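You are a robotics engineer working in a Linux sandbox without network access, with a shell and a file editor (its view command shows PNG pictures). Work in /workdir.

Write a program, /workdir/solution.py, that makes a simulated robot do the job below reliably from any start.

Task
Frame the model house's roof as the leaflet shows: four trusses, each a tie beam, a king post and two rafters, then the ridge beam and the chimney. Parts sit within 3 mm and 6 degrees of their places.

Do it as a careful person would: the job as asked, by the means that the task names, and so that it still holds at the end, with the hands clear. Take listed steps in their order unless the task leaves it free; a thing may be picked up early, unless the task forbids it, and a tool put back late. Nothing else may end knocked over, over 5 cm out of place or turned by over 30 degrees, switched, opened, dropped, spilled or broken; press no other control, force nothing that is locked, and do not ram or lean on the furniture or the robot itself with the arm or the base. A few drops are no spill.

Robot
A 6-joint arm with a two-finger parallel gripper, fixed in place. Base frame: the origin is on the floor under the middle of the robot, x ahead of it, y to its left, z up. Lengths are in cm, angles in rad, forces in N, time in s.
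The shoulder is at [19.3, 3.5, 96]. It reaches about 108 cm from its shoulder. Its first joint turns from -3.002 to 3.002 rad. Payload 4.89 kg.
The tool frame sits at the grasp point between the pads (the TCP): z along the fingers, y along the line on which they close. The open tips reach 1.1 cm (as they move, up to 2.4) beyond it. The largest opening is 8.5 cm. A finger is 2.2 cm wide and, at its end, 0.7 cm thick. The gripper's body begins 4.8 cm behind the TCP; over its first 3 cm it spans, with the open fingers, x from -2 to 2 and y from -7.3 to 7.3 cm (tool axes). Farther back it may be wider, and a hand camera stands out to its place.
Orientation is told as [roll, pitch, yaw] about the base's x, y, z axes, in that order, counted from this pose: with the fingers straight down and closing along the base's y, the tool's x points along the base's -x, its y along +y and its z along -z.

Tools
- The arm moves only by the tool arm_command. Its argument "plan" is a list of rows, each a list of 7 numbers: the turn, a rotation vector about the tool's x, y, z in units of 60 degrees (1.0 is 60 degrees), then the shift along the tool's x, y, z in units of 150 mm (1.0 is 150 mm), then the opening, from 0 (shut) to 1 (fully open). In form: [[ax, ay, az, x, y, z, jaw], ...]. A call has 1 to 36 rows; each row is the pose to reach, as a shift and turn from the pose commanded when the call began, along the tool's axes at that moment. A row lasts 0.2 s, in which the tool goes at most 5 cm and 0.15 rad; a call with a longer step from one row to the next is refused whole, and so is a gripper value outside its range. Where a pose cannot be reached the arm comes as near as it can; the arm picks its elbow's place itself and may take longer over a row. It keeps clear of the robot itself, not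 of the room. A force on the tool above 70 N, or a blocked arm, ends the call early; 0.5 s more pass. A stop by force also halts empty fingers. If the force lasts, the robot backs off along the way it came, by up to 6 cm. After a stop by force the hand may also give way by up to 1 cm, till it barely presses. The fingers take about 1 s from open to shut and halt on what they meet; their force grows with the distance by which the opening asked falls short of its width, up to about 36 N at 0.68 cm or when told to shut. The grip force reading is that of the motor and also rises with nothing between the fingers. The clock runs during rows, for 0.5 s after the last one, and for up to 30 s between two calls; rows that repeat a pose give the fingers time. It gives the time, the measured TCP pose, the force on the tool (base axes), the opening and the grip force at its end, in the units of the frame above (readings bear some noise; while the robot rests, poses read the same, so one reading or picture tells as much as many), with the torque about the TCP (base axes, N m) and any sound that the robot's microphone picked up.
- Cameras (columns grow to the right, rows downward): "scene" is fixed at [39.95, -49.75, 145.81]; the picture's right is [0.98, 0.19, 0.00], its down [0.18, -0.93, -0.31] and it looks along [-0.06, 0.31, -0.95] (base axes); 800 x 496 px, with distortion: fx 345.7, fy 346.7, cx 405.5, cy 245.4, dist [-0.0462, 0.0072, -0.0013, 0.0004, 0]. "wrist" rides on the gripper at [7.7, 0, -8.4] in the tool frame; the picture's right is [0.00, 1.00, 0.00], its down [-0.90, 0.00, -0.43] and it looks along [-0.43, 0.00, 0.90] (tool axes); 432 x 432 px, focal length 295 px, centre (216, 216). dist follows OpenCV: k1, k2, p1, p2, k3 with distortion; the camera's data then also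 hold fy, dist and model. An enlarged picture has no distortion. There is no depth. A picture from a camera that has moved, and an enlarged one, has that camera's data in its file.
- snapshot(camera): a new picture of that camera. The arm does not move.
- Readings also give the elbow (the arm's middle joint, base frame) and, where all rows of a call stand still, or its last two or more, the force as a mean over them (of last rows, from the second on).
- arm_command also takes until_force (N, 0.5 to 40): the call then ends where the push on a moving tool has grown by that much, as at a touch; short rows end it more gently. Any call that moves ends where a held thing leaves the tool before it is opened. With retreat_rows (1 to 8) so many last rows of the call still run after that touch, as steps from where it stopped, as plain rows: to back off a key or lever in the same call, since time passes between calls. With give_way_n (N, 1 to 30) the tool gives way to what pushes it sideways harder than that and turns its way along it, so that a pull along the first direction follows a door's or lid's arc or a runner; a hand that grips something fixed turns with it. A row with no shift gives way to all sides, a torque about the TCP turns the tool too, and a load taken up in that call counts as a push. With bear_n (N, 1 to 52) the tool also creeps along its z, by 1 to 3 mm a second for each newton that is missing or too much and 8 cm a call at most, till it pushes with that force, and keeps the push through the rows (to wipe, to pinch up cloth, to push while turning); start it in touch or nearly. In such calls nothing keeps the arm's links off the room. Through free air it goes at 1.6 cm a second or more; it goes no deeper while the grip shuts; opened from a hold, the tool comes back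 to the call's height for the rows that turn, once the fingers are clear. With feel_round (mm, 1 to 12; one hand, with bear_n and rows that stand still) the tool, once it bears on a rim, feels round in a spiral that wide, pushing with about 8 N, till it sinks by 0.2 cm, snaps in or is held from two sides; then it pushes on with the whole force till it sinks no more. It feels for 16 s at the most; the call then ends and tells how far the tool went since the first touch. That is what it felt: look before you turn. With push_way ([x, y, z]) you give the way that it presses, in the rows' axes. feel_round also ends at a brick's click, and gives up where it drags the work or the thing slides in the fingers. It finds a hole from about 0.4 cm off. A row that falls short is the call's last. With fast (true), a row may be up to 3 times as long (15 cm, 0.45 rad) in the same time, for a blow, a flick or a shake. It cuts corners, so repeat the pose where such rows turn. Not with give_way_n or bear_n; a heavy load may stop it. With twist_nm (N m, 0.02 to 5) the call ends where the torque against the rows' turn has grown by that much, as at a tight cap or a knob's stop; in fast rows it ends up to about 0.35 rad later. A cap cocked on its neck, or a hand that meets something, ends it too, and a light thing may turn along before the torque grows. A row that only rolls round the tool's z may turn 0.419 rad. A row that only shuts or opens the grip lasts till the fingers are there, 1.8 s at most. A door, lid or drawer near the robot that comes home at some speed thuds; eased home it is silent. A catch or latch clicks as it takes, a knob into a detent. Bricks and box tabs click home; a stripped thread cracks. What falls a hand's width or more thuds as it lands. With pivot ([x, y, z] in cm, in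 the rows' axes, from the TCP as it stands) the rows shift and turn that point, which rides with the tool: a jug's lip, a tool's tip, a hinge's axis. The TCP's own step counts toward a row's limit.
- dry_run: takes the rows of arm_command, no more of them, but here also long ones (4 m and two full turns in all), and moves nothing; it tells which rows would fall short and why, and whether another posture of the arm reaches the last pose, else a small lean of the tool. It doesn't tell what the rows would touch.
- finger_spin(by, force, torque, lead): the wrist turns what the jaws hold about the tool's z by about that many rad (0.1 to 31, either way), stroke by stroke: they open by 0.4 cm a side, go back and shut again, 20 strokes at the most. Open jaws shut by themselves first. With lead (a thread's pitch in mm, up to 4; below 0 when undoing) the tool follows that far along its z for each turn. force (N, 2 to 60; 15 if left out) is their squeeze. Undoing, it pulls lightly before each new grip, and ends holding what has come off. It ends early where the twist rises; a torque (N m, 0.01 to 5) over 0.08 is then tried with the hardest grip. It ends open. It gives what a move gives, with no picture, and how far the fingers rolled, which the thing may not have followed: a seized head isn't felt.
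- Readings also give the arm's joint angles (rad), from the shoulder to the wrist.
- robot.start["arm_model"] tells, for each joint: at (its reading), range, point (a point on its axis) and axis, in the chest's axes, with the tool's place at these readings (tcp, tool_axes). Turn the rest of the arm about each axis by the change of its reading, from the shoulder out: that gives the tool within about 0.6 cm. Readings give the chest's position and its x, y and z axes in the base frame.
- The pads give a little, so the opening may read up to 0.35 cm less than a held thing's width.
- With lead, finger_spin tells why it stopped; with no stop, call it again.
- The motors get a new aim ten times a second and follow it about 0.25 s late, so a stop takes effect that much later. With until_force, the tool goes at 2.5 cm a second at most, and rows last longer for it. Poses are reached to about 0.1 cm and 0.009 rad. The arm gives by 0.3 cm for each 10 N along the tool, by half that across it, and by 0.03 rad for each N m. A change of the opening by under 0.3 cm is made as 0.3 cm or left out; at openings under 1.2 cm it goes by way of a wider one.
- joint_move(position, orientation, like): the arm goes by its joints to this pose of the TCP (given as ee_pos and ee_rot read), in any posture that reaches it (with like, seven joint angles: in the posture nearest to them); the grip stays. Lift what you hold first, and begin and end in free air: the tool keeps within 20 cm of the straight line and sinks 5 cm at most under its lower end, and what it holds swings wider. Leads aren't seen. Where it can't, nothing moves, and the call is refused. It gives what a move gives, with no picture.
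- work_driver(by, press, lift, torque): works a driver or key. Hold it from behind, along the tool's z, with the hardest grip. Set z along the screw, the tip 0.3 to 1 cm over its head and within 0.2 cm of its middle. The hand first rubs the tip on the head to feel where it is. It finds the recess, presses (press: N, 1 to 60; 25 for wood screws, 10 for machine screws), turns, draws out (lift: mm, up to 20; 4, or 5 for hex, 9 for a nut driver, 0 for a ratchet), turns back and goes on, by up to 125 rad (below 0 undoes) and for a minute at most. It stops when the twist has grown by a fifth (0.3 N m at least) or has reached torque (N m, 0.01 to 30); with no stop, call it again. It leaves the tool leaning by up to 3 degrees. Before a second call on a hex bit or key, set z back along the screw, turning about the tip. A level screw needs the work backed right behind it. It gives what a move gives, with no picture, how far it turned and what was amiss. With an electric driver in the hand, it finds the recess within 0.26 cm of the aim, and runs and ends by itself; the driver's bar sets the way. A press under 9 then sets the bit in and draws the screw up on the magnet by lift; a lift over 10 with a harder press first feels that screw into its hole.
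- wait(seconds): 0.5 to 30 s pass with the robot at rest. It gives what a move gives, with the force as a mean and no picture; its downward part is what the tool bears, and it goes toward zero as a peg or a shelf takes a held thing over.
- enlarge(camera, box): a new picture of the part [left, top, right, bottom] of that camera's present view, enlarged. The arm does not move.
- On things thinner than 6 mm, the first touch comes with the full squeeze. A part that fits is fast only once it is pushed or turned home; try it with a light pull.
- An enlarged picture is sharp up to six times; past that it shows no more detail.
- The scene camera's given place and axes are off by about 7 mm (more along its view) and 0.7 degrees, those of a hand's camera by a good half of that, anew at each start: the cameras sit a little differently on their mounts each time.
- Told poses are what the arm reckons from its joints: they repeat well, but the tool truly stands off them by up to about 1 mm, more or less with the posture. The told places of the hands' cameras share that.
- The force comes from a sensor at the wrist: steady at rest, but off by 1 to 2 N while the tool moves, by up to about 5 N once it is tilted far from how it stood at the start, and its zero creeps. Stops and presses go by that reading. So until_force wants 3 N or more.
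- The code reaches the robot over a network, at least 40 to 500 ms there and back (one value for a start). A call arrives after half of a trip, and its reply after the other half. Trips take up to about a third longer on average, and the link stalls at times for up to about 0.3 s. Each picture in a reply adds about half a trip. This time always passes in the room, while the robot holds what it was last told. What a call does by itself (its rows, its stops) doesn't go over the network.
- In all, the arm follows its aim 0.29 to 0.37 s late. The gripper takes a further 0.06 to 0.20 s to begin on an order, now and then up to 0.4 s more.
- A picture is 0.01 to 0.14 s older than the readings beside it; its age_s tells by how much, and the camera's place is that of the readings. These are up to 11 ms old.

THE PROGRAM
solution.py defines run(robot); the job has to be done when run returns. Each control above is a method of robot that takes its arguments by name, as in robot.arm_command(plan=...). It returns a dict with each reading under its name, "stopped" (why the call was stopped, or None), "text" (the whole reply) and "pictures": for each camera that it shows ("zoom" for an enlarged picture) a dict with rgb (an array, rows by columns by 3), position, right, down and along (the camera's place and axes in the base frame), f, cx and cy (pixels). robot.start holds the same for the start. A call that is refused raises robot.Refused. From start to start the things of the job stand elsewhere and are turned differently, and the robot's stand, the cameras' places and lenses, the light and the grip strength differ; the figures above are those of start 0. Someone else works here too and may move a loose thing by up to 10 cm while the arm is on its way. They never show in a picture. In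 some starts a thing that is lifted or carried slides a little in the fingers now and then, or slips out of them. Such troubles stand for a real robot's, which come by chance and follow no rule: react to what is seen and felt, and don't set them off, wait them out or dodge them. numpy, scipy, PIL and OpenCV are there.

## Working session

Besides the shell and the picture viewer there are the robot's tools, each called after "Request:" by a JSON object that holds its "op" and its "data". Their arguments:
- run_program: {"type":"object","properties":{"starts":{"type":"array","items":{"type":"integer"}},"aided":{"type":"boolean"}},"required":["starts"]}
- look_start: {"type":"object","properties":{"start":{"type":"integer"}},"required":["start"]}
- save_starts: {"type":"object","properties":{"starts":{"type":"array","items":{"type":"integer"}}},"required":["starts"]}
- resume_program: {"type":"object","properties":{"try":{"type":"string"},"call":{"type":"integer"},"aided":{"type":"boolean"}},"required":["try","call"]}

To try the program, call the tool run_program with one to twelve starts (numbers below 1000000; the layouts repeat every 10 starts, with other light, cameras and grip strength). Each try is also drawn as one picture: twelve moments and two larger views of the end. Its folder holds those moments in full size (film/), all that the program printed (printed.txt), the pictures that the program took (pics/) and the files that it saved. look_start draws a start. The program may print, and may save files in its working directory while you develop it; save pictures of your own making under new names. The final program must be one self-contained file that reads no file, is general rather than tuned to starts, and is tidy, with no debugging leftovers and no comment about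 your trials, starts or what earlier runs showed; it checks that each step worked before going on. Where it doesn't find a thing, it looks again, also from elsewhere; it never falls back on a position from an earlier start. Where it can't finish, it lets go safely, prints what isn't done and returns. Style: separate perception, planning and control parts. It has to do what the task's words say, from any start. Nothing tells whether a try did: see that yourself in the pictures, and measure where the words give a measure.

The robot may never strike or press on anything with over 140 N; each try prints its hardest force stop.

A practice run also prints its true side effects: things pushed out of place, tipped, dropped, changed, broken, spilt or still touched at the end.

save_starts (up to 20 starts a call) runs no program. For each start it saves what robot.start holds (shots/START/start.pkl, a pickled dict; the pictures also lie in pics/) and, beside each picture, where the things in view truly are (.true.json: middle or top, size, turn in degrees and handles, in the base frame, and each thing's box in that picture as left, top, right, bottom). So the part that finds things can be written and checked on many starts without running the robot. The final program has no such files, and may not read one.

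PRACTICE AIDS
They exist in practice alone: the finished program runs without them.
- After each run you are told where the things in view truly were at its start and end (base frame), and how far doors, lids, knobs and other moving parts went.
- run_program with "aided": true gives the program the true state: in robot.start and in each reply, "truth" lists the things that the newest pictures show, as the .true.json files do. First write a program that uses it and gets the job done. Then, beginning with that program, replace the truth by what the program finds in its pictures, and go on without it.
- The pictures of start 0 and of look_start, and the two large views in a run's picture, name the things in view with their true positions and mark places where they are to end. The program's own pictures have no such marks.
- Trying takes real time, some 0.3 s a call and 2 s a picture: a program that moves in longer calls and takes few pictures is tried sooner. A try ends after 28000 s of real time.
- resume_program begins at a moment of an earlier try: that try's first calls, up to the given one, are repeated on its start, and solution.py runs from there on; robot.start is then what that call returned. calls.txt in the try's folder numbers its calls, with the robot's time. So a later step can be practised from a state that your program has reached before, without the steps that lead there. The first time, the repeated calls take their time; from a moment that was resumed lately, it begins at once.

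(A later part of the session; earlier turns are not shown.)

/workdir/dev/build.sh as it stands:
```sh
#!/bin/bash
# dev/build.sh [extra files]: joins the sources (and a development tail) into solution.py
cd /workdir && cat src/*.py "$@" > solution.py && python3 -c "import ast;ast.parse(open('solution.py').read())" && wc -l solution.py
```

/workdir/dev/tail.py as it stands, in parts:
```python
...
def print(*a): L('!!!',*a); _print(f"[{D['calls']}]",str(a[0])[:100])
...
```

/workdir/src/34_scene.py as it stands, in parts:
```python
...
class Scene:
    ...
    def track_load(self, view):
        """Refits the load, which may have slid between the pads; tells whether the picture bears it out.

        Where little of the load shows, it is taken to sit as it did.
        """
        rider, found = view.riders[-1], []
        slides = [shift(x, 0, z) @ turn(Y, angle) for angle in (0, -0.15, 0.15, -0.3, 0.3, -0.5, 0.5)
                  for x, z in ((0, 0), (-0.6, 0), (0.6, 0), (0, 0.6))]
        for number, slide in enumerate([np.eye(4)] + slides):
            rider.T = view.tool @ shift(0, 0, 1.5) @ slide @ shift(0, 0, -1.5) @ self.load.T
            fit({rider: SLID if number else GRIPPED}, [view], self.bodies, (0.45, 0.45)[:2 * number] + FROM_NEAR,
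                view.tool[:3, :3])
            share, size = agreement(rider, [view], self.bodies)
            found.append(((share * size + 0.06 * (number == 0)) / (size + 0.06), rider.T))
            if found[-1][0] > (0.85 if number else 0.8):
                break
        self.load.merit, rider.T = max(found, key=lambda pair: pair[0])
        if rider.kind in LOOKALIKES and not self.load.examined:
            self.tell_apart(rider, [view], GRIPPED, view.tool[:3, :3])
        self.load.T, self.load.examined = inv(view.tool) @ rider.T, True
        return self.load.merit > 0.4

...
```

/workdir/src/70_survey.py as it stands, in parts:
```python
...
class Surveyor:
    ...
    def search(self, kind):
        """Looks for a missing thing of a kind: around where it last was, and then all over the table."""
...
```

```bash
cd /workdir && export OMP_NUM_THREADS=1 OPENBLAS_NUM_THREADS=1 && python3 - <<'E'
import re,glob
for f in sorted(glob.glob('runs/02[01]_start*/log.txt')+glob.glob('runs/019_start*/log.txt')):
    take=None; first=False
    for l in open(f):
        if ' TAKE ' in l and 'STOCK' not in l: take=l; first=True
        m=re.search(r'sight (pic \d+) load (\S+) slid \[(.*?)\] (\S+)',l)
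        if m:
            x,z=map(float,m[3].split()); a=float(m[4])
            if first and (abs(x)>.2 or abs(z)>.2 or abs(a)>2.5 or float(m[2])<.76): print(f[5:16],take.split()[3],take[take.index('tip'):].strip(),'|',m[1],m[2],x,z,a)
            first=False
E
dev/lg 021_start53 220 262 200
```

```text
019_start1/ tie tip [-1.7  0.  -0.5] lean 0 camz 0.00 | pic 41 0.75 0.01 -0.02 0.0
019_start12 tie tip [1.7 0.  0. ] lean 30 camz -0.50 | pic 41 0.85 0.91 -0.48 0.4
019_start12 tie tip [0.9 0.  0.8] lean 45 camz -0.71 | pic 46 0.58 -0.07 -0.01 -0.4
019_start12 tie tip [-2.3  0.   1. ] lean 58 camz -0.85 | pic 118 0.50 -0.19 0.02 -0.7
019_start13 tie tip [-1.7  0.  -0.5] lean 0 camz 0.00 | pic 33 0.74 0.03 0.02 0.3
019_start13 tie tip [-1.7  0.  -0.5] lean 0 camz 0.00 | pic 38 0.70 -0.03 0.14 2.7
019_start13 tie tip [ 1.7  0.  -0.5] lean 0 camz 0.00 | pic 43 0.73 0.02 -0.01 0.2
019_start13 rafter tip [-3.8  0.   1.8] lean 40 camz 0.64 | pic 152 0.85 -0.05 0.17 -2.8
019_start13 rafter tip [-3.8  0.   1.8] lean 42 camz 0.67 | pic 162 0.84 0.07 0.09 -3.8
019_start13 rafter tip [-1.9  0.   1.6] lean 63 camz -0.89 | pic 167 0.94 -0.05 0.08 -2.8
019_start17 rafter tip [ 0.1  0.3 -0.2] lean 45 camz 0.71 | pic 117 0.91 -0.27 0.23 3.3
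019_start18 rafter tip [ 1.4  0.  -0.8] lean 50 camz 0.77 | pic 202 0.98 0.37 0.51 0.6
019_start18 rafter tip [-0.1  0.2 -0. ] lean 0 camz 0.00 | pic 219 0.96 -0.07 0.32 0.0
019_start20 tie tip [ 1.7  0.  -0.5] lean 0 camz 0.00 | pic 27 0.72 0.0 0.0 0.1
019_start25 rafter tip [-0.1  0.   0. ] lean 30 camz -0.50 | pic 101 0.97 -0.15 0.22 -0.0
019_start9/ tie tip [-1.7  0.   0. ] lean 0 camz 0.00 | pic 28 0.75 0.03 -0.0 0.0
019_start9/ rafter tip [ 3.8  0.  -1.8] lean 30 camz 0.51 | pic 113 0.87 0.31 0.32 -2.3
021_start51 rafter tip [ 1.   0.  -1.3] lean 58 camz -0.85 | pic 97 0.96 -0.05 0.25 -4.0
021_start51 rafter tip [ 1.  -0.3 -0.7] lean 56 camz 0.56 | pic 134 0.99 -0.25 0.19 -0.3
021_start51 rafter tip [ 1.2  0.  -0.9] lean 30 camz -0.50 | pic 157 0.84 0.02 -0.0 -3.2
021_start51 rafter tip [ 0.1 -0.3 -0.2] lean 45 camz -0.70 | pic 178 0.99 0.1 0.22 0.9
021_start51 rafter tip [-1.2  0.  -0.6] lean 28 camz -0.47 | pic 183 0.95 -0.02 -0.06 -5.0
021_start51 rafter tip [-1.9  0.   1.6] lean 65 camz -0.90 | pic 197 0.95 0.0 0.02 -3.3
021_start52 tie tip [-1.7  0.  -0.2] lean 0 camz 0.00 | pic 34 0.44 -0.1 0.01 -0.1
021_start53 rafter tip [-1.2  0.  -0.6] lean 28 camz -0.48 | pic 111 0.75 0.07 0.03 -0.1
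021_start53 rafter tip [-1.2  0.  -0.6] lean 29 camz -0.48 | pic 137 0.74 0.09 0.04 -0.1
021_start53 rafter tip [0.4 0.  0. ] lean 1 camz 0.02 | pic 203 0.91 -0.24 -0.19 0.4
021_start55 tie tip [-1.7  0.   0. ] lean 15 camz 0.26 | pic 41 0.74 0.02 0.01 -0.1
021_start55 rafter tip [ 3.7 -0.2 -1.8] lean 12 camz 0.21 | pic 108 0.75 0.25 -0.2 -7.8
021_start56 rafter tip [ 3.8  0.  -1.8] lean 15 camz 0.26 | pic 138 0.76 0.14 -0.16 -6.7
021_start56 rafter tip [ 0.7  0.  -1. ] lean 15 camz -0.26 | pic 150 0.70 0.19 0.55 -3.2
021_start58 rafter tip [0.4 0.  0. ] lean 1 camz 0.02 | pic 120 0.85 -0.19 -0.29 1.6
021_start58 rafter tip [ 3.6 -0.5 -1.8] lean 15 camz -0.26 | pic 132 1.00 -0.23 0.11 4.8
021_start58 rafter tip [ 1.2 -0.2 -0.8] lean 23 camz -0.20 | pic 158 0.97 -0.1 0.44 1.2
[220] sight pic 74 load 0.96 slid [0. -0.01] -0.1 house 0.95 [0.01 0.04] off [0.01 -0.1 2.49] [-0.2 -0. 0.1]
[222] sight pic 75 load 0.95 slid [-0.01 -0.] -0.1 house 0.94 [-0.03 -0.02] off [0.07 0.08 1.71] [0.2 0.1 0.1]
[224] press True twist 0.08 dF [-0.6 -0.2 0.3] short [-0.04 0.04 -0.02]
[225] press True twist 0.10 dF [-0.6 1. 3.1] short [-0.01 -0.03 0.13]
[226] sight pic 76 load 0.94 slid [0.02 -0.02] 0.2 house 0.97 [0.02 0.] off [-0.05 -0.03 -0.05] [0.3 0.6 -0.1]
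[227] grip 3.0 gap 3.0 0.0 F [0.3, -0.8, 0.2]
[229] follow pic 77 post True 0.89 False [53.48 62.27 79.28][0. -0.9 136.9] moved [0.04 0.02 0.13][0.3 -0.9 -0.8]
[229] ENTER king post 4 True [0.04 -0.01 -0.08][-0. -0.8 -0.8]
[235] ROOF house 0.84 [-0.11 0.04] [0.88, 0.88, 0.93, 0.8, 0.78, 0.76, 0.78, 0.82]
[240] examine pic 82 rafter True 0.95 False [31.53 74.7 75.77][-1.1 -25.8 81.2] moved [-0.08 -0.16 0.07][-2.8 0.2 1.5]
[240] route rafter [31.5 74.7 75.8] 3.9 [(1.4, 3.0, 'house', 'lean 30 camz 0.50')] 1.8s
[240] TAKE rafter [31.53 74.7 75.77][-1.1 -25.8 81.2] tip [-0.4 0. -0.4] lean 4 camz 0.07
[242] follow pic 83 rafter True 0.94 False [31.51 74.73 75.73][-0.8 -25.7 81.] moved [0. 0.03 -0.05][0.2 0.1 -0.2]
[244] grip 0 gap 1.41 19.7 F [0.4, -0.7, 1.0]
[245] PUT rafter 1 on the chimney's side
[247] sight pic 84 load 1.02 slid [-0.02 0.] -0.3 house 0.88 [-0.14 -0.11] off [-0.28 0.16 9.57] [0. 0.3 0.2]
[250] sight pic 85 load 1.02 slid [-0. 0.01] -0.3 house 0.80 [0.01 -0.] off [0.02 0.01 1.64] [0.1 0.5 0.2]
[251] press True twist 0.01 dF [1.3 1.6 0.9] short [0.05 0.07 0.12]
[252] press True twist 0.02 dF [0.5 -1.6 2.9] short [0.01 0.05 0.12]
[253] sight pic 86 load 1.03 slid [-0.01 0.] 0.0 house 0.87 [0.03 0.04] off [-0.05 0. -0.07] [0.2 0. -0.2]
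[254] grip 3.0 gap 3.0 0.1 F [-0.8, -0.3, 0.5]
[256] follow pic 87 rafter True 0.97 False [36.97 52.79 83.12][0.1 -0.2 137.2] moved [0.03 0.05 -0.01][0.3 -0.1 -0.1]
[256] ENTER rafter 1 on the chimney's side True [0.07 0.07 -0.07][0. -0.1 -0.7]
[261] examine pic 89 rafter True 0.93 False [26.17 68.84 77.22][0.3 -0.1 127.] moved [-0.03 0.11 0.04][0.9 -0.1 -0.5]
[261] route rafter [26.2 68.8 77.2] 3.4 [(1.4, 3.0, 'house', 'lean 0 camz 0.00')] 0.3s
[261] TAKE rafter [26.17 68.84 77.22][0.3 -0.1 127.] tip [-0.1 0. -1.2] lean 0 camz 0.00
```

```bash
cd /workdir && sed -i 's/if found\[-1\]\[0\] > (0.85 if number else 0.8):/if found[-1][0] > 0.88:/' src/34_scene.py && grep -n "found\[-1\]\[0\] > 0.88" src/34_scene.py && echo "dict(setbacks=15)" > dev/cfg.txt && dev/build.sh dev/tail.py
```

```text
317:            if found[-1][0] > 0.88:
2387 solution.py
```

Request:
{"op": "run_program", "data": {"starts": [53,54,55,57,58,59,60,61,62,66]}}

```text
start 53: the program ran to its end; ended at 1428 s after 647 calls; force stops 0; side effects: none; picture: runs/023_start53/film.png
truly, at the start (base frame, cm): model house middle [46.0, 56.9, 77.8], turned -42.0 degrees; rafter middle [57.7, 67.4, 74.7], turned 106.0 degrees; rafter middle [26.3, 68.8, 77.2], turned 127.0 degrees; rafter middle [38.7, 81.8, 75.0], turned -7.0 degrees; rafter middle [31.4, 74.7, 75.8], turned 81.0 degrees; rafter middle [14.9, 89.9, 74.7], turned -161.0 degrees; rafter middle [19.4, 61.9, 74.7], turned 134.0 degrees; rafter middle [12.9, 61.4, 74.7], turned 123.0 degrees; rafter middle [31.3, 96.8, 75.1], turned 98.0 degrees; tie beam middle [56.2, 41.7, 74.7], turned 46.0 degrees; king post middle [77.8, 22.5, 79.5], turned -27.0 degrees; tie beam middle [64.7, 39.9, 74.7], turned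 31.0 degrees; king post middle [80.0, 26.7, 79.5], turned -27.0 degrees; tie beam middle [59.6, 22.1, 74.7], turned 144.0 degrees; king post middle [82.1, 30.9, 79.5], turned -27.0 degrees; tie beam middle [76.3, 40.8, 74.7], turned 37.0 degrees
truly, at the end (base frame, cm): model house middle [46.0, 56.9, 77.8], turned -42.0 degrees; rafter middle [57.5, 58.5, 83.2], turned -43.0 degrees; rafter middle [41.1, 57.3, 83.2], turned 137.0 degrees; rafter middle [45.4, 45.3, 83.2], turned -42.0 degrees; rafter middle [37.1, 52.8, 83.2], turned 138.0 degrees; rafter middle [49.4, 49.7, 83.2], turned -42.0 degrees; rafter middle [49.2, 66.1, 83.2], turned 138.0 degrees; rafter middle [45.2, 61.7, 83.2], turned 138.0 degrees; rafter middle [53.5, 54.1, 83.2], turned -43.0 degrees; tie beam middle [41.2, 49.0, 79.9], turned -42.0 degrees; king post middle [53.4, 62.3, 84.3], turned 137.0 degrees; tie beam middle [45.3, 53.4, 79.9], turned -42.0 degrees; king post middle [49.3, 57.9, 84.3], turned -42.0 degrees; tie beam middle [53.4, 62.3, 79.9], turned 138.0 degrees; king post middle [45.3, 53.4, 84.3], turned -42.0 degrees; tie beam middle [49.4, 57.9, 79.9], turned 138.0 degrees
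[301] Trying again: the holder may have moved.
[647] The roof is framed.

start 54: the program ran to its end; ended at 1439 s after 701 calls; force stops 0; side effects: none; picture: runs/023_start54/film.png
truly, at the start (base frame, cm): model house middle [55.5, 48.5, 77.8], turned -45.0 degrees; rafter middle [23.6, 55.9, 74.7], turned 132.0 degrees; rafter middle [35.1, 45.8, 74.7], turned 121.0 degrees; rafter middle [31.9, 61.4, 75.8], turned 5.0 degrees; rafter middle [62.3, 69.0, 74.7], turned -24.0 degrees; rafter middle [13.1, 74.8, 74.7], turned 22.0 degrees; rafter middle [43.7, 82.1, 74.7], turned -168.0 degrees; rafter middle [27.9, 71.9, 75.3], turned -51.0 degrees; rafter middle [54.1, 81.7, 74.7], turned 42.0 degrees; tie beam middle [62.1, 29.2, 74.7], turned 41.0 degrees; king post middle [78.6, 13.0, 79.5], turned -47.0 degrees; tie beam middle [74.7, 31.3, 74.7], turned -126.0 degrees; king post middle [82.0, 16.2, 79.5], turned -47.0 degrees; tie beam middle [84.1, 46.3, 74.7], turned 132.0 degrees; king post middle [85.5, 19.4, 79.5], turned -47.0 degrees; tie beam middle [79.4, 24.9, 74.7], turned 37.0 degrees
truly, at the end (base frame, cm): model house middle [55.5, 48.4, 77.8], turned -45.0 degrees; rafter middle [59.0, 57.6, 83.2], turned 135.0 degrees; rafter middle [54.8, 53.3, 83.2], turned 135.0 degrees; rafter middle [46.4, 44.8, 83.2], turned 136.0 degrees; rafter middle [54.3, 36.9, 83.2], turned -45.0 degrees; rafter middle [58.7, 41.1, 83.2], turned -45.0 degrees; rafter middle [67.0, 49.7, 83.2], turned -45.0 degrees; rafter middle [50.6, 49.0, 83.2], turned 135.0 degrees; rafter middle [62.8, 45.4, 83.2], turned -45.0 degrees; tie beam middle [50.4, 40.9, 79.9], turned 135.0 degrees; king post middle [63.0, 53.6, 84.3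], turned -45.0 degrees; tie beam middle [54.6, 45.1, 79.9], turned -45.0 degrees; king post middle [54.6, 45.1, 84.3], turned -45.0 degrees; tie beam middle [58.8, 49.4, 79.9], turned -45.0 degrees; king post middle [50.4, 40.9, 84.3], turned -45.0 degrees; tie beam middle [63.0, 53.6, 79.9], turned 135.0 degrees
[701] The roof is framed.

start 55: the program ran to its end; ended at 3581 s after 1552 calls; force stops 0; side effects: none; picture: runs/023_start55/film.png
truly, at the start (base frame, cm): model house middle [59.7, 44.2, 77.8], turned -46.0 degrees; rafter middle [19.0, 57.6, 74.7], turned 121.0 degrees; rafter middle [44.3, 80.2, 74.7], turned 10.0 degrees; rafter middle [48.7, 58.6, 74.7], turned 14.0 degrees; rafter middle [57.9, 69.3, 74.7], turned 44.0 degrees; rafter middle [39.8, 80.0, 75.1], turned -174.0 degrees; rafter middle [17.5, 56.1, 74.7], turned 117.0 degrees; rafter middle [22.8, 78.8, 74.7], turned -10.0 degrees; rafter middle [50.8, 75.5, 74.7], turned 92.0 degrees; tie beam middle [62.1, 19.1, 74.7], turned 140.0 degrees; king post middle [81.9, 18.8, 79.5], turned -61.0 degrees; tie beam middle [75.9, 32.0, 74.7], turned 65.0 degrees; king post middle [86.0, 21.1, 79.5], turned -61.0 degrees; tie beam middle [77.6, 22.9, 74.7], turned 45.0 degrees; king post middle [90.1, 23.4, 79.5], turned -61.0 degrees; tie beam middle [101.3, 18.0, 74.7], turned -143.0 degrees
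truly, at the end (base frame, cm): model house middle [59.6, 44.1, 77.8], turned -46.0 degrees; rafter middle [66.9, 40.9, 83.2], turned -46.0 degrees; rafter middle [62.6, 36.7, 83.2], turned -46.0 degrees; rafter middle [59.1, 49.0, 83.2], turned 134.0 degrees; rafter middle [54.7, 44.8, 83.2], turned 133.0 degrees; rafter middle [63.5, 53.2, 83.2], turned 134.0 degrees; rafter middle [71.3, 45.0, 83.2], turned -47.0 degrees; rafter middle [50.4, 40.7, 83.2], turned 133.0 degrees; rafter middle [58.2, 32.5, 83.2], turned -46.0 degrees; tie beam middle [58.7, 40.7, 79.9], turned -46.0 degrees; king post middle [54.3, 36.6, 84.3], turned 134.0 degrees; tie beam middle [54.3, 36.6, 79.9], turned -46.0 degrees; king post middle [58.6, 40.7, 84.3], turned -46.0 degrees; tie beam middle [63.0, 45.0, 79.9], turned -46.0 degrees; king post middle [63.0, 45.0, 84.3], turned -46.0 degrees; tie beam middle [67.4, 49.1, 79.9], turned -46.0 degrees
[90] Trying again: a part slipped out of the fingers.
[310] Trying again: a part slipped out of the fingers.
[624] Trying again: the rafter does not go into its place.
[1388] Trying again: the hand has no room to put the rafter down.
[1530] Trying again: a chimney is not where it was.
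[1552] The roof is framed.

start 57: the program ran to its end; ended at 382 s after 240 calls; force stops 0; side effects: none; picture: runs/023_start57/film.png
truly, at the start (base frame, cm): model house middle [38.8, 49.6, 77.8], turned -43.0 degrees; rafter middle [38.9, 76.5, 74.7], turned -123.0 degrees; rafter middle [19.8, 64.6, 75.3], turned -73.0 degrees; rafter middle [23.0, 64.3, 77.2], turned 138.0 degrees; rafter middle [51.3, 64.1, 74.7], turned 35.0 degrees; rafter middle [21.6, 92.8, 74.7], turned -119.0 degrees; rafter middle [-3.0, 80.2, 74.7], turned 25.0 degrees; rafter middle [-0.9, 61.3, 74.7], turned -23.0 degrees; rafter middle [13.0, 79.4, 75.8], turned 37.0 degrees; tie beam middle [55.5, 30.6, 74.7], turned 74.0 degrees; king post middle [61.1, 13.3, 79.5], turned -53.0 degrees; tie beam middle [48.5, 14.6, 74.7], turned -35.0 degrees; king post middle [64.9, 16.1, 79.5], turned -53.0 degrees; tie beam middle [63.8, 49.3, 74.7], turned -46.0 degrees; king post middle [68.6, 19.0, 79.5], turned -53.0 degrees; tie beam middle [64.2, 25.2, 74.7], turned 43.0 degrees
truly, at the end (base frame, cm): model house middle [38.8, 49.6, 77.8], turned -43.0 degrees; rafter middle [38.9, 76.5, 74.7], turned -123.0 degrees; rafter middle [19.8, 64.6, 75.3], turned -73.0 degrees; rafter middle [23.0, 64.3, 77.2], turned 138.0 degrees; rafter middle [51.3, 64.1, 74.7], turned 35.0 degrees; rafter middle [21.6, 92.8, 74.7], turned -119.0 degrees; rafter middle [-3.0, 80.2, 74.7], turned 25.0 degrees; rafter middle [-0.9, 61.3, 74.7], turned -23.0 degrees; rafter middle [13.0, 79.4, 75.8], turned 37.0 degrees; tie beam middle [55.5, 30.6, 74.7], turned 74.0 degrees; king post middle [61.1, 13.3, 79.5], turned -53.0 degrees; tie beam middle [48.5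, 14.6, 74.7], turned -35.0 degrees; king post middle [64.9, 16.1, 79.5], turned -53.0 degrees; tie beam middle [63.8, 49.3, 74.7], turned -46.0 degrees; king post middle [68.6, 19.0, 79.5], turned -53.0 degrees; tie beam middle [64.2, 25.2, 74.7], turned 43.0 degrees
[16] Trying again: no clear way for the arm.
[32] Trying again: no clear way for the arm.
[48] Trying again: no clear way for the arm.
[64] Trying again: no clear way for the arm.
[80] Trying again: no clear way for the arm.
[96] Trying again: no clear way for the arm.
[112] Trying again: no clear way for the arm.
[128] Trying again: no clear way for the arm.
[144] Trying again: no clear way for the arm.
[160] Trying again: no clear way for the arm.
[176] Trying again: no clear way for the arm.
[192] Trying again: no clear way for the arm.
[208] Trying again: no clear way for the arm.
[224] Trying again: no clear way for the arm.
[240] Trying again: no clear way for the arm.
[240] Not done: tie beam 1, tie beam 2, tie beam 3, tie beam 4, king post 1, king post 2, king post 3, kin

start 58: the program ran to its end; ended at 1868 s after 756 calls; force stops 0; side effects: none; picture: runs/023_start58/film.png
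truly, at the start (base frame, cm): model house middle [57.3, -15.3, 77.8], turned -90.0 degrees; rafter middle [57.4, 7.1, 75.3], turned 164.0 degrees; rafter middle [44.3, 11.9, 74.7], turned -101.0 degrees; rafter middle [77.5, -11.2, 74.7], turned 17.0 degrees; rafter middle [90.6, 18.3, 74.7], turned -91.0 degrees; rafter middle [43.9, 25.0, 75.1], turned -121.0 degrees; rafter middle [59.7, 21.6, 75.3], turned -86.0 degrees; rafter middle [39.4, 11.8, 74.7], turned -89.0 degrees; rafter middle [75.6, 24.2, 74.7], turned -142.0 degrees; tie beam middle [56.6, -32.0, 74.7], turned 6.0 degrees; king post middle [50.9, -61.6, 79.5], turned -83.0 degrees; tie beam middle [77.9, -46.5, 74.7], turned -100.0 degrees; king post middle [55.6, -61.0, 79.5], turned -83.0 degrees; tie beam middle [41.1, -53.8, 74.7], turned 101.0 degrees; king post middle [60.2, -60.5, 79.5], turned -83.0 degrees; tie beam middle [62.1, -46.5, 74.7], turned 3.0 degrees
truly, at the end (base frame, cm): model house middle [57.3, -15.2, 77.8], turned -90.0 degrees; rafter middle [66.2, -22.6, 83.2], turned -91.0 degrees; rafter middle [54.3, -11.3, 83.2], turned 89.0 degrees; rafter middle [60.2, -22.6, 83.2], turned -90.0 degrees; rafter middle [54.2, -22.6, 83.2], turned -90.0 degrees; rafter middle [60.3, -11.3, 83.2], turned 90.0 degrees; rafter middle [48.3, -11.3, 83.2], turned 90.0 degrees; rafter middle [66.3, -11.4, 83.2], turned 90.0 degrees; rafter middle [48.2, -22.5, 83.2], turned -90.0 degrees; tie beam middle [48.2, -16.9, 79.9], turned 90.0 degrees; king post middle [66.3, -17.0, 84.3], turned -90.0 degrees; tie beam middle [60.2, -17.0, 79.9], turned -90.0 degrees; king post middle [60.2, -17.0, 84.3], turned 90.0 degrees; tie beam middle [66.3, -17.0, 79.9], turned 90.0 degrees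; king post middle [54.2, -16.9, 84.3], turned 89.0 degrees; tie beam middle [54.3, -16.9, 79.9], turned 90.0 degrees
[197] Trying again: a part slipped out of the fingers.
[395] Trying again: the hand has no room to put the rafter down.
[466] Trying again: the hand has no room to put the rafter down.
[604] Trying again: the hand has no room to put the rafter down.
[624] Trying again: a part slipped out of the fingers.
[756] The roof is framed.

start 59: the program ran to its end; ended at 1886 s after 787 calls; force stops 0; side effects: none; picture: runs/023_start59/film.png
truly, at the start (base frame, cm): model house middle [52.3, 56.3, 77.8], turned -40.0 degrees; rafter middle [15.1, 67.0, 74.7], turned 59.0 degrees; rafter middle [30.0, 88.9, 75.3], turned -42.0 degrees; rafter middle [59.0, 80.1, 74.7], turned -46.0 degrees; rafter middle [48.7, 90.9, 74.7], turned 87.0 degrees; rafter middle [26.8, 94.4, 75.3], turned -171.0 degrees; rafter middle [18.7, 86.1, 77.2], turned -44.0 degrees; rafter middle [21.9, 89.5, 77.2], turned -44.0 degrees; rafter middle [14.1, 91.2, 75.1], turned -149.0 degrees; tie beam middle [65.7, 43.3, 74.7], turned 44.0 degrees; king post middle [77.3, 24.0, 79.5], turned -70.0 degrees; tie beam middle [67.2, 40.2, 74.7], turned 45.0 degrees; king post middle [81.7, 25.6, 79.5], turned -70.0 degrees; tie beam middle [70.0, 37.5, 74.7], turned 43.0 degrees; king post middle [86.1, 27.2, 79.5], turned -70.0 degrees; tie beam middle [69.8, 27.5, 74.7], turned 46.0 degrees
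truly, at the end (base frame, cm): model house middle [52.3, 56.3, 77.8], turned -40.0 degrees; rafter middle [55.2, 65.7, 83.2], turned 140.0 degrees; rafter middle [51.3, 61.1, 83.2], turned 140.0 degrees; rafter middle [59.9, 53.8, 83.2], turned -41.0 degrees; rafter middle [63.7, 58.4, 83.2], turned -41.0 degrees; rafter middle [52.2, 44.7, 83.2], turned -40.0 degrees; rafter middle [43.5, 52.0, 83.2], turned 139.0 degrees; rafter middle [47.4, 56.5, 83.2], turned 140.0 degrees; rafter middle [56.0, 49.3, 83.2], turned -40.0 degrees; tie beam middle [47.8, 48.3, 79.9], turned 140.0 degrees; king post middle [47.8, 48.3, 84.3], turned 140.0 degrees; tie beam middle [51.7, 52.9, 79.9], turned 140.0 degrees; king post middle [51.7, 52.9, 84.3], turned 140.0 degrees; tie beam middle [55.6, 57.5, 79.9], turned -40.0 degrees; king post middle [55.6, 57.5, 84.3], turned 139.0 degrees; tie beam middle [59.5, 62.0, 79.9], turned 140.0 degrees
[357] Trying again: the hand has no room to put the rafter down.
[412] Trying again: the rafter does not go into its place.
[426] Trying again: a rafter lies otherwise than thought.
[456] Trying again: the hand has no room to put the rafter down.
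[787] The roof is framed.

start 60: the program ran to its end; ended at 1303 s after 590 calls; force stops 0; side effects: none; picture: runs/023_start60/film.png
truly, at the start (base frame, cm): model house middle [63.5, -10.0, 77.8], turned -90.0 degrees; rafter middle [73.6, 8.1, 75.2], turned 121.0 degrees; rafter middle [48.6, 12.3, 74.7], turned 59.0 degrees; rafter middle [63.4, 14.6, 77.2], turned 90.0 degrees; rafter middle [80.8, -12.9, 74.7], turned 27.0 degrees; rafter middle [45.3, 15.9, 74.7], turned -91.0 degrees; rafter middle [64.6, 31.2, 77.2], turned -49.0 degrees; rafter middle [48.9, 29.4, 75.3], turned 145.0 degrees; rafter middle [81.0, 37.6, 74.7], turned -26.0 degrees; tie beam middle [60.3, -35.2, 74.7], turned -3.0 degrees; king post middle [54.0, -51.3, 79.5], turned -100.0 degrees; tie beam middle [46.0, -35.7, 74.7], turned -88.0 degrees; king post middle [58.6, -52.2, 79.5], turned -100.0 degrees; tie beam middle [82.0, -42.0, 74.7], turned -85.0 degrees; king post middle [63.2, -53.0, 79.5], turned -100.0 degrees; tie beam middle [66.2, -42.3, 74.7], turned 3.0 degrees
truly, at the end (base frame, cm): model house middle [63.5, -9.9, 77.8], turned -90.0 degrees; rafter middle [54.6, -6.0, 83.2], turned 90.0 degrees; rafter middle [60.6, -17.3, 83.2], turned -90.0 degrees; rafter middle [60.5, -6.0, 83.2], turned 90.0 degrees; rafter middle [54.6, -17.3, 83.2], turned -90.0 degrees; rafter middle [66.5, -17.3, 83.2], turned -90.0 degrees; rafter middle [66.6, -6.0, 83.2], turned 90.0 degrees; rafter middle [72.5, -6.0, 83.2], turned 90.0 degrees; rafter middle [72.6, -17.2, 83.2], turned -90.0 degrees; tie beam middle [54.6, -11.6, 79.9], turned -90.0 degrees; king post middle [54.6, -11.6, 84.3], turned 90.0 degrees; tie beam middle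 [60.6, -11.6, 79.9], turned 90.0 degrees; king post middle [60.6, -11.6, 84.3], turned -89.0 degrees; tie beam middle [72.6, -11.6, 79.9], turned 90.0 degrees; king post middle [66.5, -11.6, 84.3], turned 90.0 degrees; tie beam middle [66.5, -11.6, 79.9], turned -90.0 degrees
[94] Trying again: a part slipped out of the fingers.
[490] Trying again: a part slipped out of the fingers.
[590] The roof is framed.

start 61: the program ran to its end; ended at 1791 s after 719 calls; force stops 0; side effects: none; picture: runs/023_start61/film.png
truly, at the start (base frame, cm): model house middle [62.2, 46.6, 77.8], turned 140.0 degrees; rafter middle [30.4, 48.5, 75.2], turned -95.0 degrees; rafter middle [40.7, 43.4, 74.7], turned -45.0 degrees; rafter middle [41.5, 64.6, 75.3], turned 103.0 degrees; rafter middle [15.6, 53.7, 74.7], turned -22.0 degrees; rafter middle [15.9, 79.0, 74.7], turned -70.0 degrees; rafter middle [19.9, 61.2, 75.3], turned -6.0 degrees; rafter middle [32.5, 82.2, 74.7], turned -112.0 degrees; rafter middle [37.8, 73.3, 75.1], turned 87.0 degrees; tie beam middle [69.1, 29.7, 74.7], turned 43.0 degrees; king post middle [81.3, 13.6, 79.5], turned -42.0 degrees; tie beam middle [68.7, 22.3, 74.7], turned 52.0 degrees; king post middle [84.5, 17.0, 79.5], turned -42.0 degrees; tie beam middle [73.8, 18.2, 74.7], turned 59.0 degrees; king post middle [87.7, 20.5, 79.5], turned -42.0 degrees; tie beam middle [90.4, 8.0, 74.7], turned 63.0 degrees
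truly, at the end (base frame, cm): model house middle [62.2, 46.6, 77.8], turned 140.0 degrees; rafter middle [54.7, 49.1, 83.2], turned 140.0 degrees; rafter middle [50.7, 44.6, 83.2], turned 140.0 degrees; rafter middle [58.5, 53.7, 83.2], turned 139.0 degrees; rafter middle [71.0, 51.0, 83.2], turned -41.0 degrees; rafter middle [67.1, 46.4, 83.2], turned -40.0 degrees; rafter middle [62.4, 58.3, 83.2], turned 140.0 degrees; rafter middle [63.2, 41.8, 83.2], turned -40.0 degrees; rafter middle [59.4, 37.3, 83.2], turned -40.0 degrees; tie beam middle [66.7, 54.6, 79.9], turned 140.0 degrees; king post middle [55.1, 40.9, 84.3], turned 140.0 degrees; tie beam middle [62.8, 50.0, 79.9], turned -40.0 degrees; king post middle [58.9, 45.5, 84.3], turned 140.0 degrees; tie beam middle [58.9, 45.4, 79.9], turned -40.0 degrees; king post middle [66.7, 54.6, 84.3], turned -40.0 degrees; tie beam middle [55.1, 40.9, 79.9], turned 140.0 degrees
[466] Trying again: the holder may have moved.
[719] The roof is framed.

start 62: the program ran to its end; ended at 1968 s after 826 calls; force stops 0; side effects: none; picture: runs/023_start62/film.png
truly, at the start (base frame, cm): model house middle [46.4, 45.7, 77.8], turned 46.0 degrees; rafter middle [12.6, 59.6, 75.3], turned -141.0 degrees; rafter middle [42.9, 67.0, 74.7], turned -125.0 degrees; rafter middle [26.0, 51.2, 74.7], turned 74.0 degrees; rafter middle [34.4, 68.9, 74.7], turned 62.0 degrees; rafter middle [2.8, 62.8, 74.7], turned 142.0 degrees; rafter middle [10.8, 72.1, 77.2], turned -45.0 degrees; rafter middle [14.1, 75.5, 77.2], turned -45.0 degrees; rafter middle [20.2, 85.1, 75.0], turned 41.0 degrees; tie beam middle [53.4, 32.9, 74.7], turned 45.0 degrees; king post middle [59.6, 5.8, 79.5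], turned -49.0 degrees; tie beam middle [69.1, 49.5, 74.7], turned 119.0 degrees; king post middle [63.1, 8.9, 79.5], turned -49.0 degrees; tie beam middle [56.6, 28.6, 74.7], turned -132.0 degrees; king post middle [66.7, 12.0, 79.5], turned -49.0 degrees; tie beam middle [58.7, 17.9, 74.7], turned 43.0 degrees
truly, at the end (base frame, cm): model house middle [46.4, 45.7, 77.8], turned 46.0 degrees; rafter middle [50.2, 36.7, 83.2], turned -133.0 degrees; rafter middle [49.4, 53.1, 83.2], turned 46.0 degrees; rafter middle [37.2, 49.2, 83.2], turned -134.0 degrees; rafter middle [45.1, 57.3, 83.2], turned 46.0 degrees; rafter middle [58.0, 44.9, 83.2], turned 46.0 degrees; rafter middle [41.6, 45.0, 83.2], turned -134.0 degrees; rafter middle [45.9, 40.9, 83.2], turned -134.0 degrees; rafter middle [53.7, 49.0, 83.2], turned 46.0 degrees; tie beam middle [54.1, 40.8, 79.9], turned 46.0 degrees; king post middle [41.2, 53.3, 84.3], turned -132.0 degrees; tie beam middle [45.5, 49.1, 79.9], turned -134.0 degrees; king post middle [45.5, 49.1, 84.3], turned 46.0 degrees; tie beam middle [49.8, 44.9, 79.9], turned -134.0 degrees; king post middle [49.8, 45.0, 84.3], turned 46.0 degrees; tie beam middle [41.2, 53.3, 79.9], turned -134.0 degrees
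[473] Trying again: the hand has no room to put the rafter down.
[512] Trying again: the hand has no room to put the rafter down.
[699] Trying again: the holder may have moved.
[802] Trying again: the house may have moved.
[826] The roof is framed.

start 66: the program ran to its end; ended at 1576 s after 610 calls; force stops 0; side effects: none; picture: runs/023_start66/film.png
truly, at the start (base frame, cm): model house middle [52.2, 43.9, 77.8], turned -42.0 degrees; rafter middle [24.4, 48.9, 74.7], turned -49.0 degrees; rafter middle [35.6, 52.8, 75.0], turned 38.0 degrees; rafter middle [56.5, 61.8, 74.7], turned 83.0 degrees; rafter middle [27.6, 57.8, 75.3], turned -164.0 degrees; rafter middle [11.6, 63.0, 74.7], turned -143.0 degrees; rafter middle [21.3, 69.9, 77.2], turned -48.0 degrees; rafter middle [19.4, 80.3, 74.7], turned -165.0 degrees; rafter middle [22.8, 71.9, 75.3], turned 0.0 degrees; tie beam middle [61.5, 26.8, 74.7], turned -144.0 degrees; king post middle [76.0, 0.8, 79.5], turned -25.0 degrees; tie beam middle [64.8, 20.1, 74.7], turned 49.0 degrees; king post middle [78.0, 5.1, 79.5], turned -25.0 degrees; tie beam middle [73.7, 20.0, 74.7], turned -126.0 degrees; king post middle [80.0, 9.3, 79.5], turned -25.0 degrees; tie beam middle [81.3, 40.8, 74.7], turned -62.0 degrees
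truly, at the end (base frame, cm): model house middle [52.2, 43.9, 77.8], turned -42.0 degrees; rafter middle [55.4, 53.2, 83.2], turned 138.0 degrees; rafter middle [59.7, 41.2, 83.2], turned -42.0 degrees; rafter middle [63.8, 45.6, 83.2], turned -43.0 degrees; rafter middle [43.3, 39.8, 83.2], turned 138.0 degrees; rafter middle [51.7, 32.3, 83.2], turned -42.0 degrees; rafter middle [47.3, 44.3, 83.2], turned 138.0 degrees; rafter middle [55.6, 36.7, 83.2], turned -42.0 degrees; rafter middle [51.3, 48.7, 83.2], turned 138.0 degrees; tie beam middle [47.5, 36.1, 79.9], turned 138.0 degrees; king post middle [59.6, 49.4, 84.3], turned -42.0 degrees; tie beam middle [51.5, 40.5, 79.9], turned -42.0 degrees; king post middle [55.5, 44.9, 84.3], turned 138.0 degrees; tie beam middle [59.6, 49.4, 79.9], turned 138.0 degrees; king post middle [51.5, 40.5, 84.3], turned 138.0 degrees; tie beam middle [55.5, 44.9, 79.9], turned -42.0 degrees
[610] The roof is framed.
```

```bash
cd /workdir && cp -r src dev/src_023
dev/lg 023_start57 0 34 220; tail -22 runs/023_start57/calls.txt | cut -c1-150 | head -8; grep -n "TAKE\|PUT\|!!!\|DRAG\|LOSE\|DROP" runs/023_start55/log.txt | sed -n '28,200p' | cut -d: -f2- | cut -c1-150
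```

```text
[4] find_house True [39.38 49.37 74.58][0. 0.6 -43.3] 1.0s
[16] !!! Trying again: no clear way for the arm.
[20] find_house True [39.42 49.29 74.65][0.1 0.6 -43.3] 0.8s
[32] !!! Trying again: no clear way for the arm.
219 350.1 s arm_command
220 350.3 s enlarge
221 353.6 s arm_command
222 353.8 s snapshot
223 356.3 s arm_command
224 356.4 s snapshot
225 359.2 s arm_command
226 359.4 s snapshot
[310 t=776] DROP rafter [80.5 32.3 77.8] house frame [21.1  7.1  3.8]
[321 t=804] TAKE rafter [81.58 32.43 74.68][  90.     0.  -106.8] tip [ 0.1  0.3 -0.2] lean 45 camz 0.71
[326 t=820] PUT holder
[339 t=852] TAKE rafter [46.01 75.67 78.76][ 25.9 -88.  109. ] tip [-1.2  0.  -0.6] lean 28 camz -0.47
[345 t=872] PUT rafter 2 on the chimney's side
[356 t=894] TAKE rafter [48.7  58.66 74.68][90.  -0.  13.7] tip [-0.1  0.   0. ] lean 0 camz -0.00
[362 t=936] PUT None
[372 t=961] TAKE rafter [80.46 32.28 74.67][  90.5    0.1 -108.4] tip [ 0.1  0.3 -0.2] lean 45 camz 0.70
[377 t=976] PUT holder
[396 t=1016] TAKE rafter [45.98 75.69 78.79][ 20.4 -88.  115.1] tip [-1.2  0.  -0.6] lean 28 camz -0.47
[402 t=1036] PUT rafter 3 on the chimney's side
[414 t=1059] TAKE rafter [39.81 80.08 75.07][  92.    -3.  -173.6] tip [ 3.8  0.  -1.8] lean 4 camz 0.05
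[420 t=1097] PUT None
[430 t=1122] TAKE rafter [80.47 32.3  74.77][  90.     0.8 -109. ] tip [ 0.1  0.3 -0.2] lean 46 camz 0.72
[435 t=1138] PUT holder
[447 t=1169] TAKE rafter [45.9  75.67 78.75][ 25.9 -87.9 109.3] tip [-1.2  0.  -0.6] lean 28 camz -0.47
[453 t=1189] PUT rafter 4 on the chimney's side
[471 t=1221] TAKE rafter [50.83 75.61 74.68][90.  -0.  91.8] tip [-3.8  0.   1.8] lean 30 camz -0.50
[477 t=1240] PUT holder
[518 t=1305] TAKE rafter [45.75 72.52 78.42][179.   85.2  45.3] tip [-2.6  0.   1.8] lean 5 camz -0.08
[524 t=1325] PUT house
[536 t=1345] TAKE rafter [50.85 50.6  79.6 ][-166.5   86.9   57.3] tip [-3.3  0.   1.8] lean 3 camz -0.05
[541 t=1358] PUT holder
[566 t=1402] TAKE rafter [45.79 72.77 78.53][-179.6   84.8   46.8] tip [-2.6  0.   1.8] lean 5 camz -0.09
[571 t=1416] PUT house
[624 t=1506] !!! Trying again: the rafter does not go into its place.
[624 t=1506] PUT holder
[637 t=1532] TAKE rafter [45.75 72.67 78.56][-177.8   84.9   48.3] tip [-3.3 -0.   1.8] lean 5 camz -0.00
[642 t=1549] PUT house
[653 t=1568] TAKE rafter [50.81 50.66 79.63][176.3  86.7  39.4] tip [-3.3 -0.   1.8] lean 3 camz 0.00
[658 t=1582] PUT holder
[670 t=1604] TAKE rafter [45.59 72.53 78.43][177.9  85.2  44.3] tip [-3.3 -0.   1.8] lean 5 camz 0.00
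[675 t=1619] PUT house
[692 t=1646] TAKE rafter [50.82 50.67 79.63][175.1  86.6  38.3] tip [-3.3 -0.   1.8] lean 3 camz 0.01
[697 t=1659] PUT holder
[722 t=1699] TAKE rafter [45.56 72.62 78.45][175.9  84.8  42.1] tip [-3.3 -0.   1.8] lean 5 camz 0.01
[727 t=1713] PUT house
[738 t=1732] TAKE rafter [50.83 50.63 79.62][175.9  86.7  39.1] tip [-3.3  0.   1.8] lean 3 camz -0.00
[743 t=1750] PUT holder
[755 t=1772] TAKE rafter [45.77 72.35 78.37][-177.6   85.6   48. ] tip [-3.3 -0.   1.8] lean 4 camz -0.00
[760 t=1792] PUT house
[778 t=1821] TAKE rafter [50.8  50.66 79.66][178.5  86.7  41.5] tip [-3.3 -0.   1.8] lean 3 camz 0.00
[783 t=1834] PUT holder
[801 t=1864] TAKE rafter [45.57 72.58 78.43][177.8  85.1  43.8] tip [-3.3 -0.   1.8] lean 5 camz 0.00
[806 t=1879] PUT house
[824 t=1906] TAKE rafter [50.78 50.68 79.62][177.5  86.6  40.6] tip [-3.3 -0.   1.8] lean 3 camz 0.00
[829 t=1920] PUT holder
[841 t=1942] TAKE rafter [45.64 72.54 78.44][176.8  84.9  42.6] tip [-3.3 -0.   1.8] lean 5 camz 0.00
[846 t=1957] PUT house
[863 t=1984] TAKE rafter [50.82 50.61 79.61][178.6  86.6  41.6] tip [-3.3 -0.   1.8] lean 3 camz 0.00
[868 t=1997] PUT holder
[891 t=2035] TAKE rafter [45.6  72.61 78.43][175.2  84.8  41.1] tip [-3.3 -0.   1.8] lean 5 camz 0.01
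[896 t=2050] PUT house
[913 t=2076] TAKE rafter [50.84 50.61 79.63][172.6  86.1  35.6] tip [-3.3  0.   1.8] lean 4 camz -0.01
[918 t=2094] PUT holder
[930 t=2117] TAKE rafter [45.8  72.29 78.41][-177.9   85.7   47.4] tip [-3.3 -0.   1.8] lean 4 camz -0.00
[935 t=2136] PUT house
[946 t=2156] TAKE rafter [50.79 50.6  79.68][178.   86.8  41.2] tip [-3.3  0.   1.8] lean 3 camz -0.00
[951 t=2173] PUT holder
[963 t=2196] TAKE rafter [45.72 72.31 78.4 ][177.9  86.   43.2] tip [-3.3 -0.   1.8] lean 4 camz 0.00
[968 t=2216] PUT house
[980 t=2236] TAKE rafter [50.74 50.65 79.67][178.5  86.8  41.6] tip [-3.3 -0.   1.8] lean 3 camz 0.00
[985 t=2249] PUT holder
[997 t=2272] TAKE rafter [45.6  72.63 78.49][175.8  84.9  41.7] tip [-3.3 -0.   1.8] lean 5 camz 0.01
[1002 t=2286] PUT house
[1013 t=2306] TAKE rafter [50.75 50.64 79.64][177.3  86.6  40.4] tip [-3.3  0.   1.8] lean 3 camz -0.00
[1018 t=2323] PUT holder
[1031 t=2347] TAKE rafter [45.74 72.45 78.43][-176.8   85.1   49. ] tip [-3.3 -0.   1.8] lean 5 camz -0.00
[1036 t=2366] PUT house
[1047 t=2386] TAKE rafter [50.74 50.63 79.66][179.6  86.7  42.7] tip [-3.3  0.   1.8] lean 3 camz -0.00
[1052 t=2403] PUT holder
[1065 t=2428] TAKE rafter [45.78 72.5  78.43][-176.2   84.5   49.8] tip [-3.3 -0.   1.8] lean 6 camz -0.01
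[1070 t=2448] PUT house
[1081 t=2467] TAKE rafter [50.74 50.62 79.62][177.9  86.7  41.1] tip [-3.3 -0.   1.8] lean 3 camz 0.00
[1086 t=2480] PUT holder
[1098 t=2503] TAKE rafter [45.6  72.57 78.42][178.4  85.4  44.3] tip [-3.3 -0.   1.8] lean 5 camz 0.00
[1103 t=2518] PUT house
[1121 t=2545] TAKE rafter [50.73 50.66 79.64][175.8  86.7  39.2] tip [-3.3 -0.   1.8] lean 3 camz 0.00
[1126 t=2559] PUT holder
[1151 t=2599] TAKE rafter [45.63 72.58 78.43][175.6  84.8  41.4] tip [-3.3 -0.   1.8] lean 5 camz 0.01
[1156 t=2614] PUT house
[1176 t=2648] TAKE rafter [50.79 50.59 79.63][173.1  86.1  36.2] tip [-3.3  0.   1.8] lean 4 camz -0.01
[1181 t=2666] PUT holder
[1193 t=2688] TAKE rafter [45.8  72.49 78.46][-174.2   84.5   50.8] tip [-3.3 -0.   1.8] lean 6 camz -0.01
[1198 t=2708] PUT house
[1215 t=2735] TAKE rafter [50.69 50.64 79.61][175.2  86.7  38.6] tip [-3.3  0.   1.8] lean 3 camz -0.00
[1220 t=2753] PUT holder
[1233 t=2777] TAKE rafter [45.84 72.49 78.41][-174.4   84.7   50.5] tip [-3.3 -0.   1.8] lean 5 camz -0.01
[1238 t=2797] PUT house
[1250 t=2817] TAKE rafter [50.7  50.63 79.63][176.4  86.7  39.8] tip [-3.3 -0.   1.8] lean 3 camz 0.00
[1255 t=2830] PUT holder
[1268 t=2854] TAKE rafter [45.65 72.67 78.45][176.5  84.9  41.4] tip [-3.3 -0.   1.8] lean 5 camz 0.01
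[1273 t=2868] PUT house
[1284 t=2887] TAKE rafter [50.81 50.6  79.61][171.6  86.1  34.7] tip [-3.3  0.   1.8] lean 4 camz -0.01
[1289 t=2906] PUT holder
[1301 t=2928] TAKE rafter [45.86 72.41 78.41][-178.7   85.4   46.3] tip [-3.3 -0.   1.8] lean 5 camz -0.00
[1306 t=2948] PUT house
[1317 t=2967] TAKE rafter [50.84 50.56 79.69][173.5  86.3  36.7] tip [ 1.  -0.3 -0.7] lean 56 camz 0.57
[1323 t=2984] PUT rafter 1 on the far side
[1337 t=3014] TAKE rafter [44.24 80.37 74.73][92.1  1.1  9.8] tip [-0.1  0.  -0. ] lean 2 camz 0.00
[1344 t=3056] PUT None
[1354 t=3080] TAKE rafter [80.45 32.3  74.65][  89.5    0.2 -108. ] tip [-1.2  0.3  0.7] lean 45 camz 0.71
[1359 t=3099] PUT house
[1372 t=3131] TAKE rafter [51.19 53.29 80.02][ 68.9 -89.2  64.6] tip [ 0.7  0.  -1. ] lean 15 camz -0.25
[1378 t=3150] PUT rafter 2 on the far side
[1388 t=3173] !!! Trying again: the hand has no room to put the rafter down.
[1388 t=3173] PUT holder
[1400 t=3200] TAKE rafter [48.66 72.67 78.67][  2.2 -87.4 -47.3] tip [-1.2  0.  -0.6] lean 27 camz -0.46
[1405 t=3213] PUT rafter 2 on the far side
[1417 t=3238] DRAG rafter [19.  57.6 74.7] ('[19.02 57.53 77.78][180.   0. -30.]', 'lean 0 camz 0.00', array([0., 3., 0.])) 4.4s
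[1426 t=3275] TAKE rafter [18.85 60.34 74.68][ 90.   -0.  120.6] tip [ 0.1  0.3 -0.2] lean 45 camz 0.71
[1431 t=3292] PUT holder
[1443 t=3317] TAKE rafter [46.04 75.58 78.77][ 15.2 -88.  119.9] tip [-1.2  0.  -0.6] lean 28 camz -0.47
[1449 t=3337] PUT rafter 3 on the far side
[1461 t=3362] TAKE rafter [17.45 56.26 74.72][ 88.6  -0.6 117.3] tip [ 0.1  0.3 -0.2] lean 45 camz 0.71
[1467 t=3387] PUT holder
[1479 t=3411] TAKE rafter [45.99 75.6  78.75][-13.2 -88.1 148.2] tip [-1.   0.  -0.8] lean 43 camz -0.68
[1485 t=3432] PUT rafter 4 on the far side
[1502 t=3467] TAKE ridge [41.52 37.7  74.83][ -0.   -0.  134.2] tip [ 2.   0.  -0.2] lean 0 camz 0.00
[1507 t=3490] PUT ridge beam
[1524 t=3524] TAKE chimney [73.16 57.05 73.98][-0.  -0.  72.3] tip [ 0.   0.  10.9] lean 0 camz 0.00
[1530 t=3538] !!! Trying again: a chimney is not where it was.
[1530 t=3538] TAKE chimney [73.21 56.96 74.06][ 0.  -0.2 70.9] tip [ 0. -0. 11.] lean 0 camz 0.00
[1535 t=3550] PUT chimney
[1552 t=3581] !!! The roof is framed.
```

```bash
cd /workdir && dev/lg 023_start55 465 660 230 | grep -v "press\|grip\|sight" | cut -c1-260; dev/lg 023_start55 1310 1325 260 | grep route
```

```text
[465] follow pic 147 rafter True 0.97 False [63.47 53.24 83.16][0.1 0.1 134.1] moved [0.05 0.03 -0.][0.1 0.2 -0.]
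[465] ENTER rafter 4 on the chimney's side True [0.01 -0.03 -0.02][0.1 0.1 0.3]
[471] ROOF house 0.80 [-0.01 0.03] [0.76, 0.79, 0.85, 0.66, 0.78, 0.71, 0.73, 0.75, 0.82, 0.85, 0.83, 0.93]
[471] route rafter [50.8 75.6 74.7] 13.9 [(1.6, 2.4, 'holder', 'lean 60 camz 0.87'), (1.35, 2.15, 'house', 'lean 68 camz 0.38')] 1.1s
[471] TAKE rafter [50.83 75.61 74.68][90. -0. 91.8] tip [-3.8 0. 1.8] lean 30 camz -0.50
[474] follow pic 151 rafter True 0.94 True [50.78 75.71 74.68][90. -0. 91.7] moved [0.11 -0. -0.05][-0. -0.1 0.]
[477] PUT holder
[518] follow pic 161 rafter True 0.94 False [45.75 72.52 78.42][179. 85.2 45.3] moved [0.07 -0.08 0.06][-0.6 -0.3 0.1]
[518] route rafter [45.7 72.5 78.4] 13.7 [(1.4, 3.0, 'house', 'lean 0 camz -0.00'), (1.35, 2.15, 'house', 'lean 68 camz 0.38')] 3.1s
[518] TAKE rafter [45.75 72.52 78.42][179. 85.2 45.3] tip [-2.6 0. 1.8] lean 5 camz -0.08
[521] follow pic 162 rafter True 0.92 False [45.83 72.52 78.54][-178.2 85.7 48.4] moved [-0.11 0.06 -0.07][-0.3 -0.5 -0.2]
[524] PUT house
[536] follow pic 166 rafter True 0.84 False [50.85 50.6 79.6][-166.5 86.9 57.3] moved [-0.04 -0.07 -0.02][-0.2 -0.1 -0.9]
[536] route rafter [50.8 50.6 79.6] 11.0 [(1.4, 3.0, 'holder', 'lean 0 camz -0.00'), (1.35, 2.15, 'house', 'lean 68 camz 0.38')] 2.0s
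[536] TAKE rafter [50.85 50.6 79.6][-166.5 86.9 57.3] tip [-3.3 0. 1.8] lean 3 camz -0.05
[538] follow pic 167 rafter True 0.97 False [51.01 50.75 79.97][-174. 84.9 50.2] moved [-0.35 -0.01 -0.24][-0.4 2.1 0.2]
[541] PUT holder
[566] follow pic 174 rafter True 0.97 False [45.79 72.77 78.53][-179.6 84.8 46.8] moved [-0.1 -0.06 -0.09][-0.1 0.3 -0.2]
[566] route rafter [45.8 72.8 78.5] 13.6 [(1.4, 3.0, 'house', 'lean 0 camz -0.00'), (1.35, 2.15, 'house', 'lean 68 camz 0.38')] 2.9s
[566] TAKE rafter [45.79 72.77 78.53][-179.6 84.8 46.8] tip [-2.6 0. 1.8] lean 5 camz -0.09
[568] follow pic 175 rafter True 0.96 False [45.8 72.77 78.54][-178.9 84.8 47.5] moved [-0. 0. -0.][0.1 -0. -0.1]
[571] PUT house
[624] !!! Trying again: the rafter does not go into its place.
[624] route rafter [50.6 50.3 83.1] 9.4 [(1.4, 0.0, 'holder', 'lean 1 camz -0.01'), (1.35, 2.15, 'house', 'lean 68 camz 0.38')] 2.1s
[624] PUT holder
[637] follow pic 190 rafter True 0.97 False [45.75 72.67 78.56][-177.8 84.9 48.3] moved [-0.13 -0.04 -0.2][0.1 1. -0.]
[637] route rafter [45.7 72.7 78.6] 13.9 [(1.6, 3.2, 'house', 'lean 0 camz 0.00'), (1.35, 2.15, 'house', 'lean 68 camz 0.38')] 2.9s
[637] TAKE rafter [45.75 72.67 78.56][-177.8 84.9 48.3] tip [-3.3 -0. 1.8] lean 5 camz -0.00
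[639] follow pic 191 rafter True 0.95 False [45.68 72.62 78.66][178.9 84.7 44.7] moved [-0.11 -0.02 0.07][0.3 0.1 0.3]
[642] PUT house
[653] follow pic 195 rafter True 0.88 False [50.81 50.66 79.63][176.3 86.7 39.4] moved [-0.05 -0.07 -0.12][0.8 -0.1 -0.1]
[653] route rafter [50.8 50.7 79.6] 11.0 [(1.6, 3.2, 'holder', 'lean 0 camz 0.00'), (1.35, 2.15, 'house', 'lean 68 camz 0.38')] 2.0s
[653] TAKE rafter [50.81 50.66 79.63][176.3 86.7 39.4] tip [-3.3 -0. 1.8] lean 3 camz 0.00
[655] follow pic 196 rafter True 0.92 False [50.86 50.68 79.65][173.6 86.2 36.4] moved [-0.01 0.02 -0.05][0.3 0.4 0.2]
[658] PUT holder
[1317] route rafter [50.8 50.6 79.7] 6.9 [(1.35, 2.15, 'house', 'lean 68 camz 0.38')] 0.8s
```

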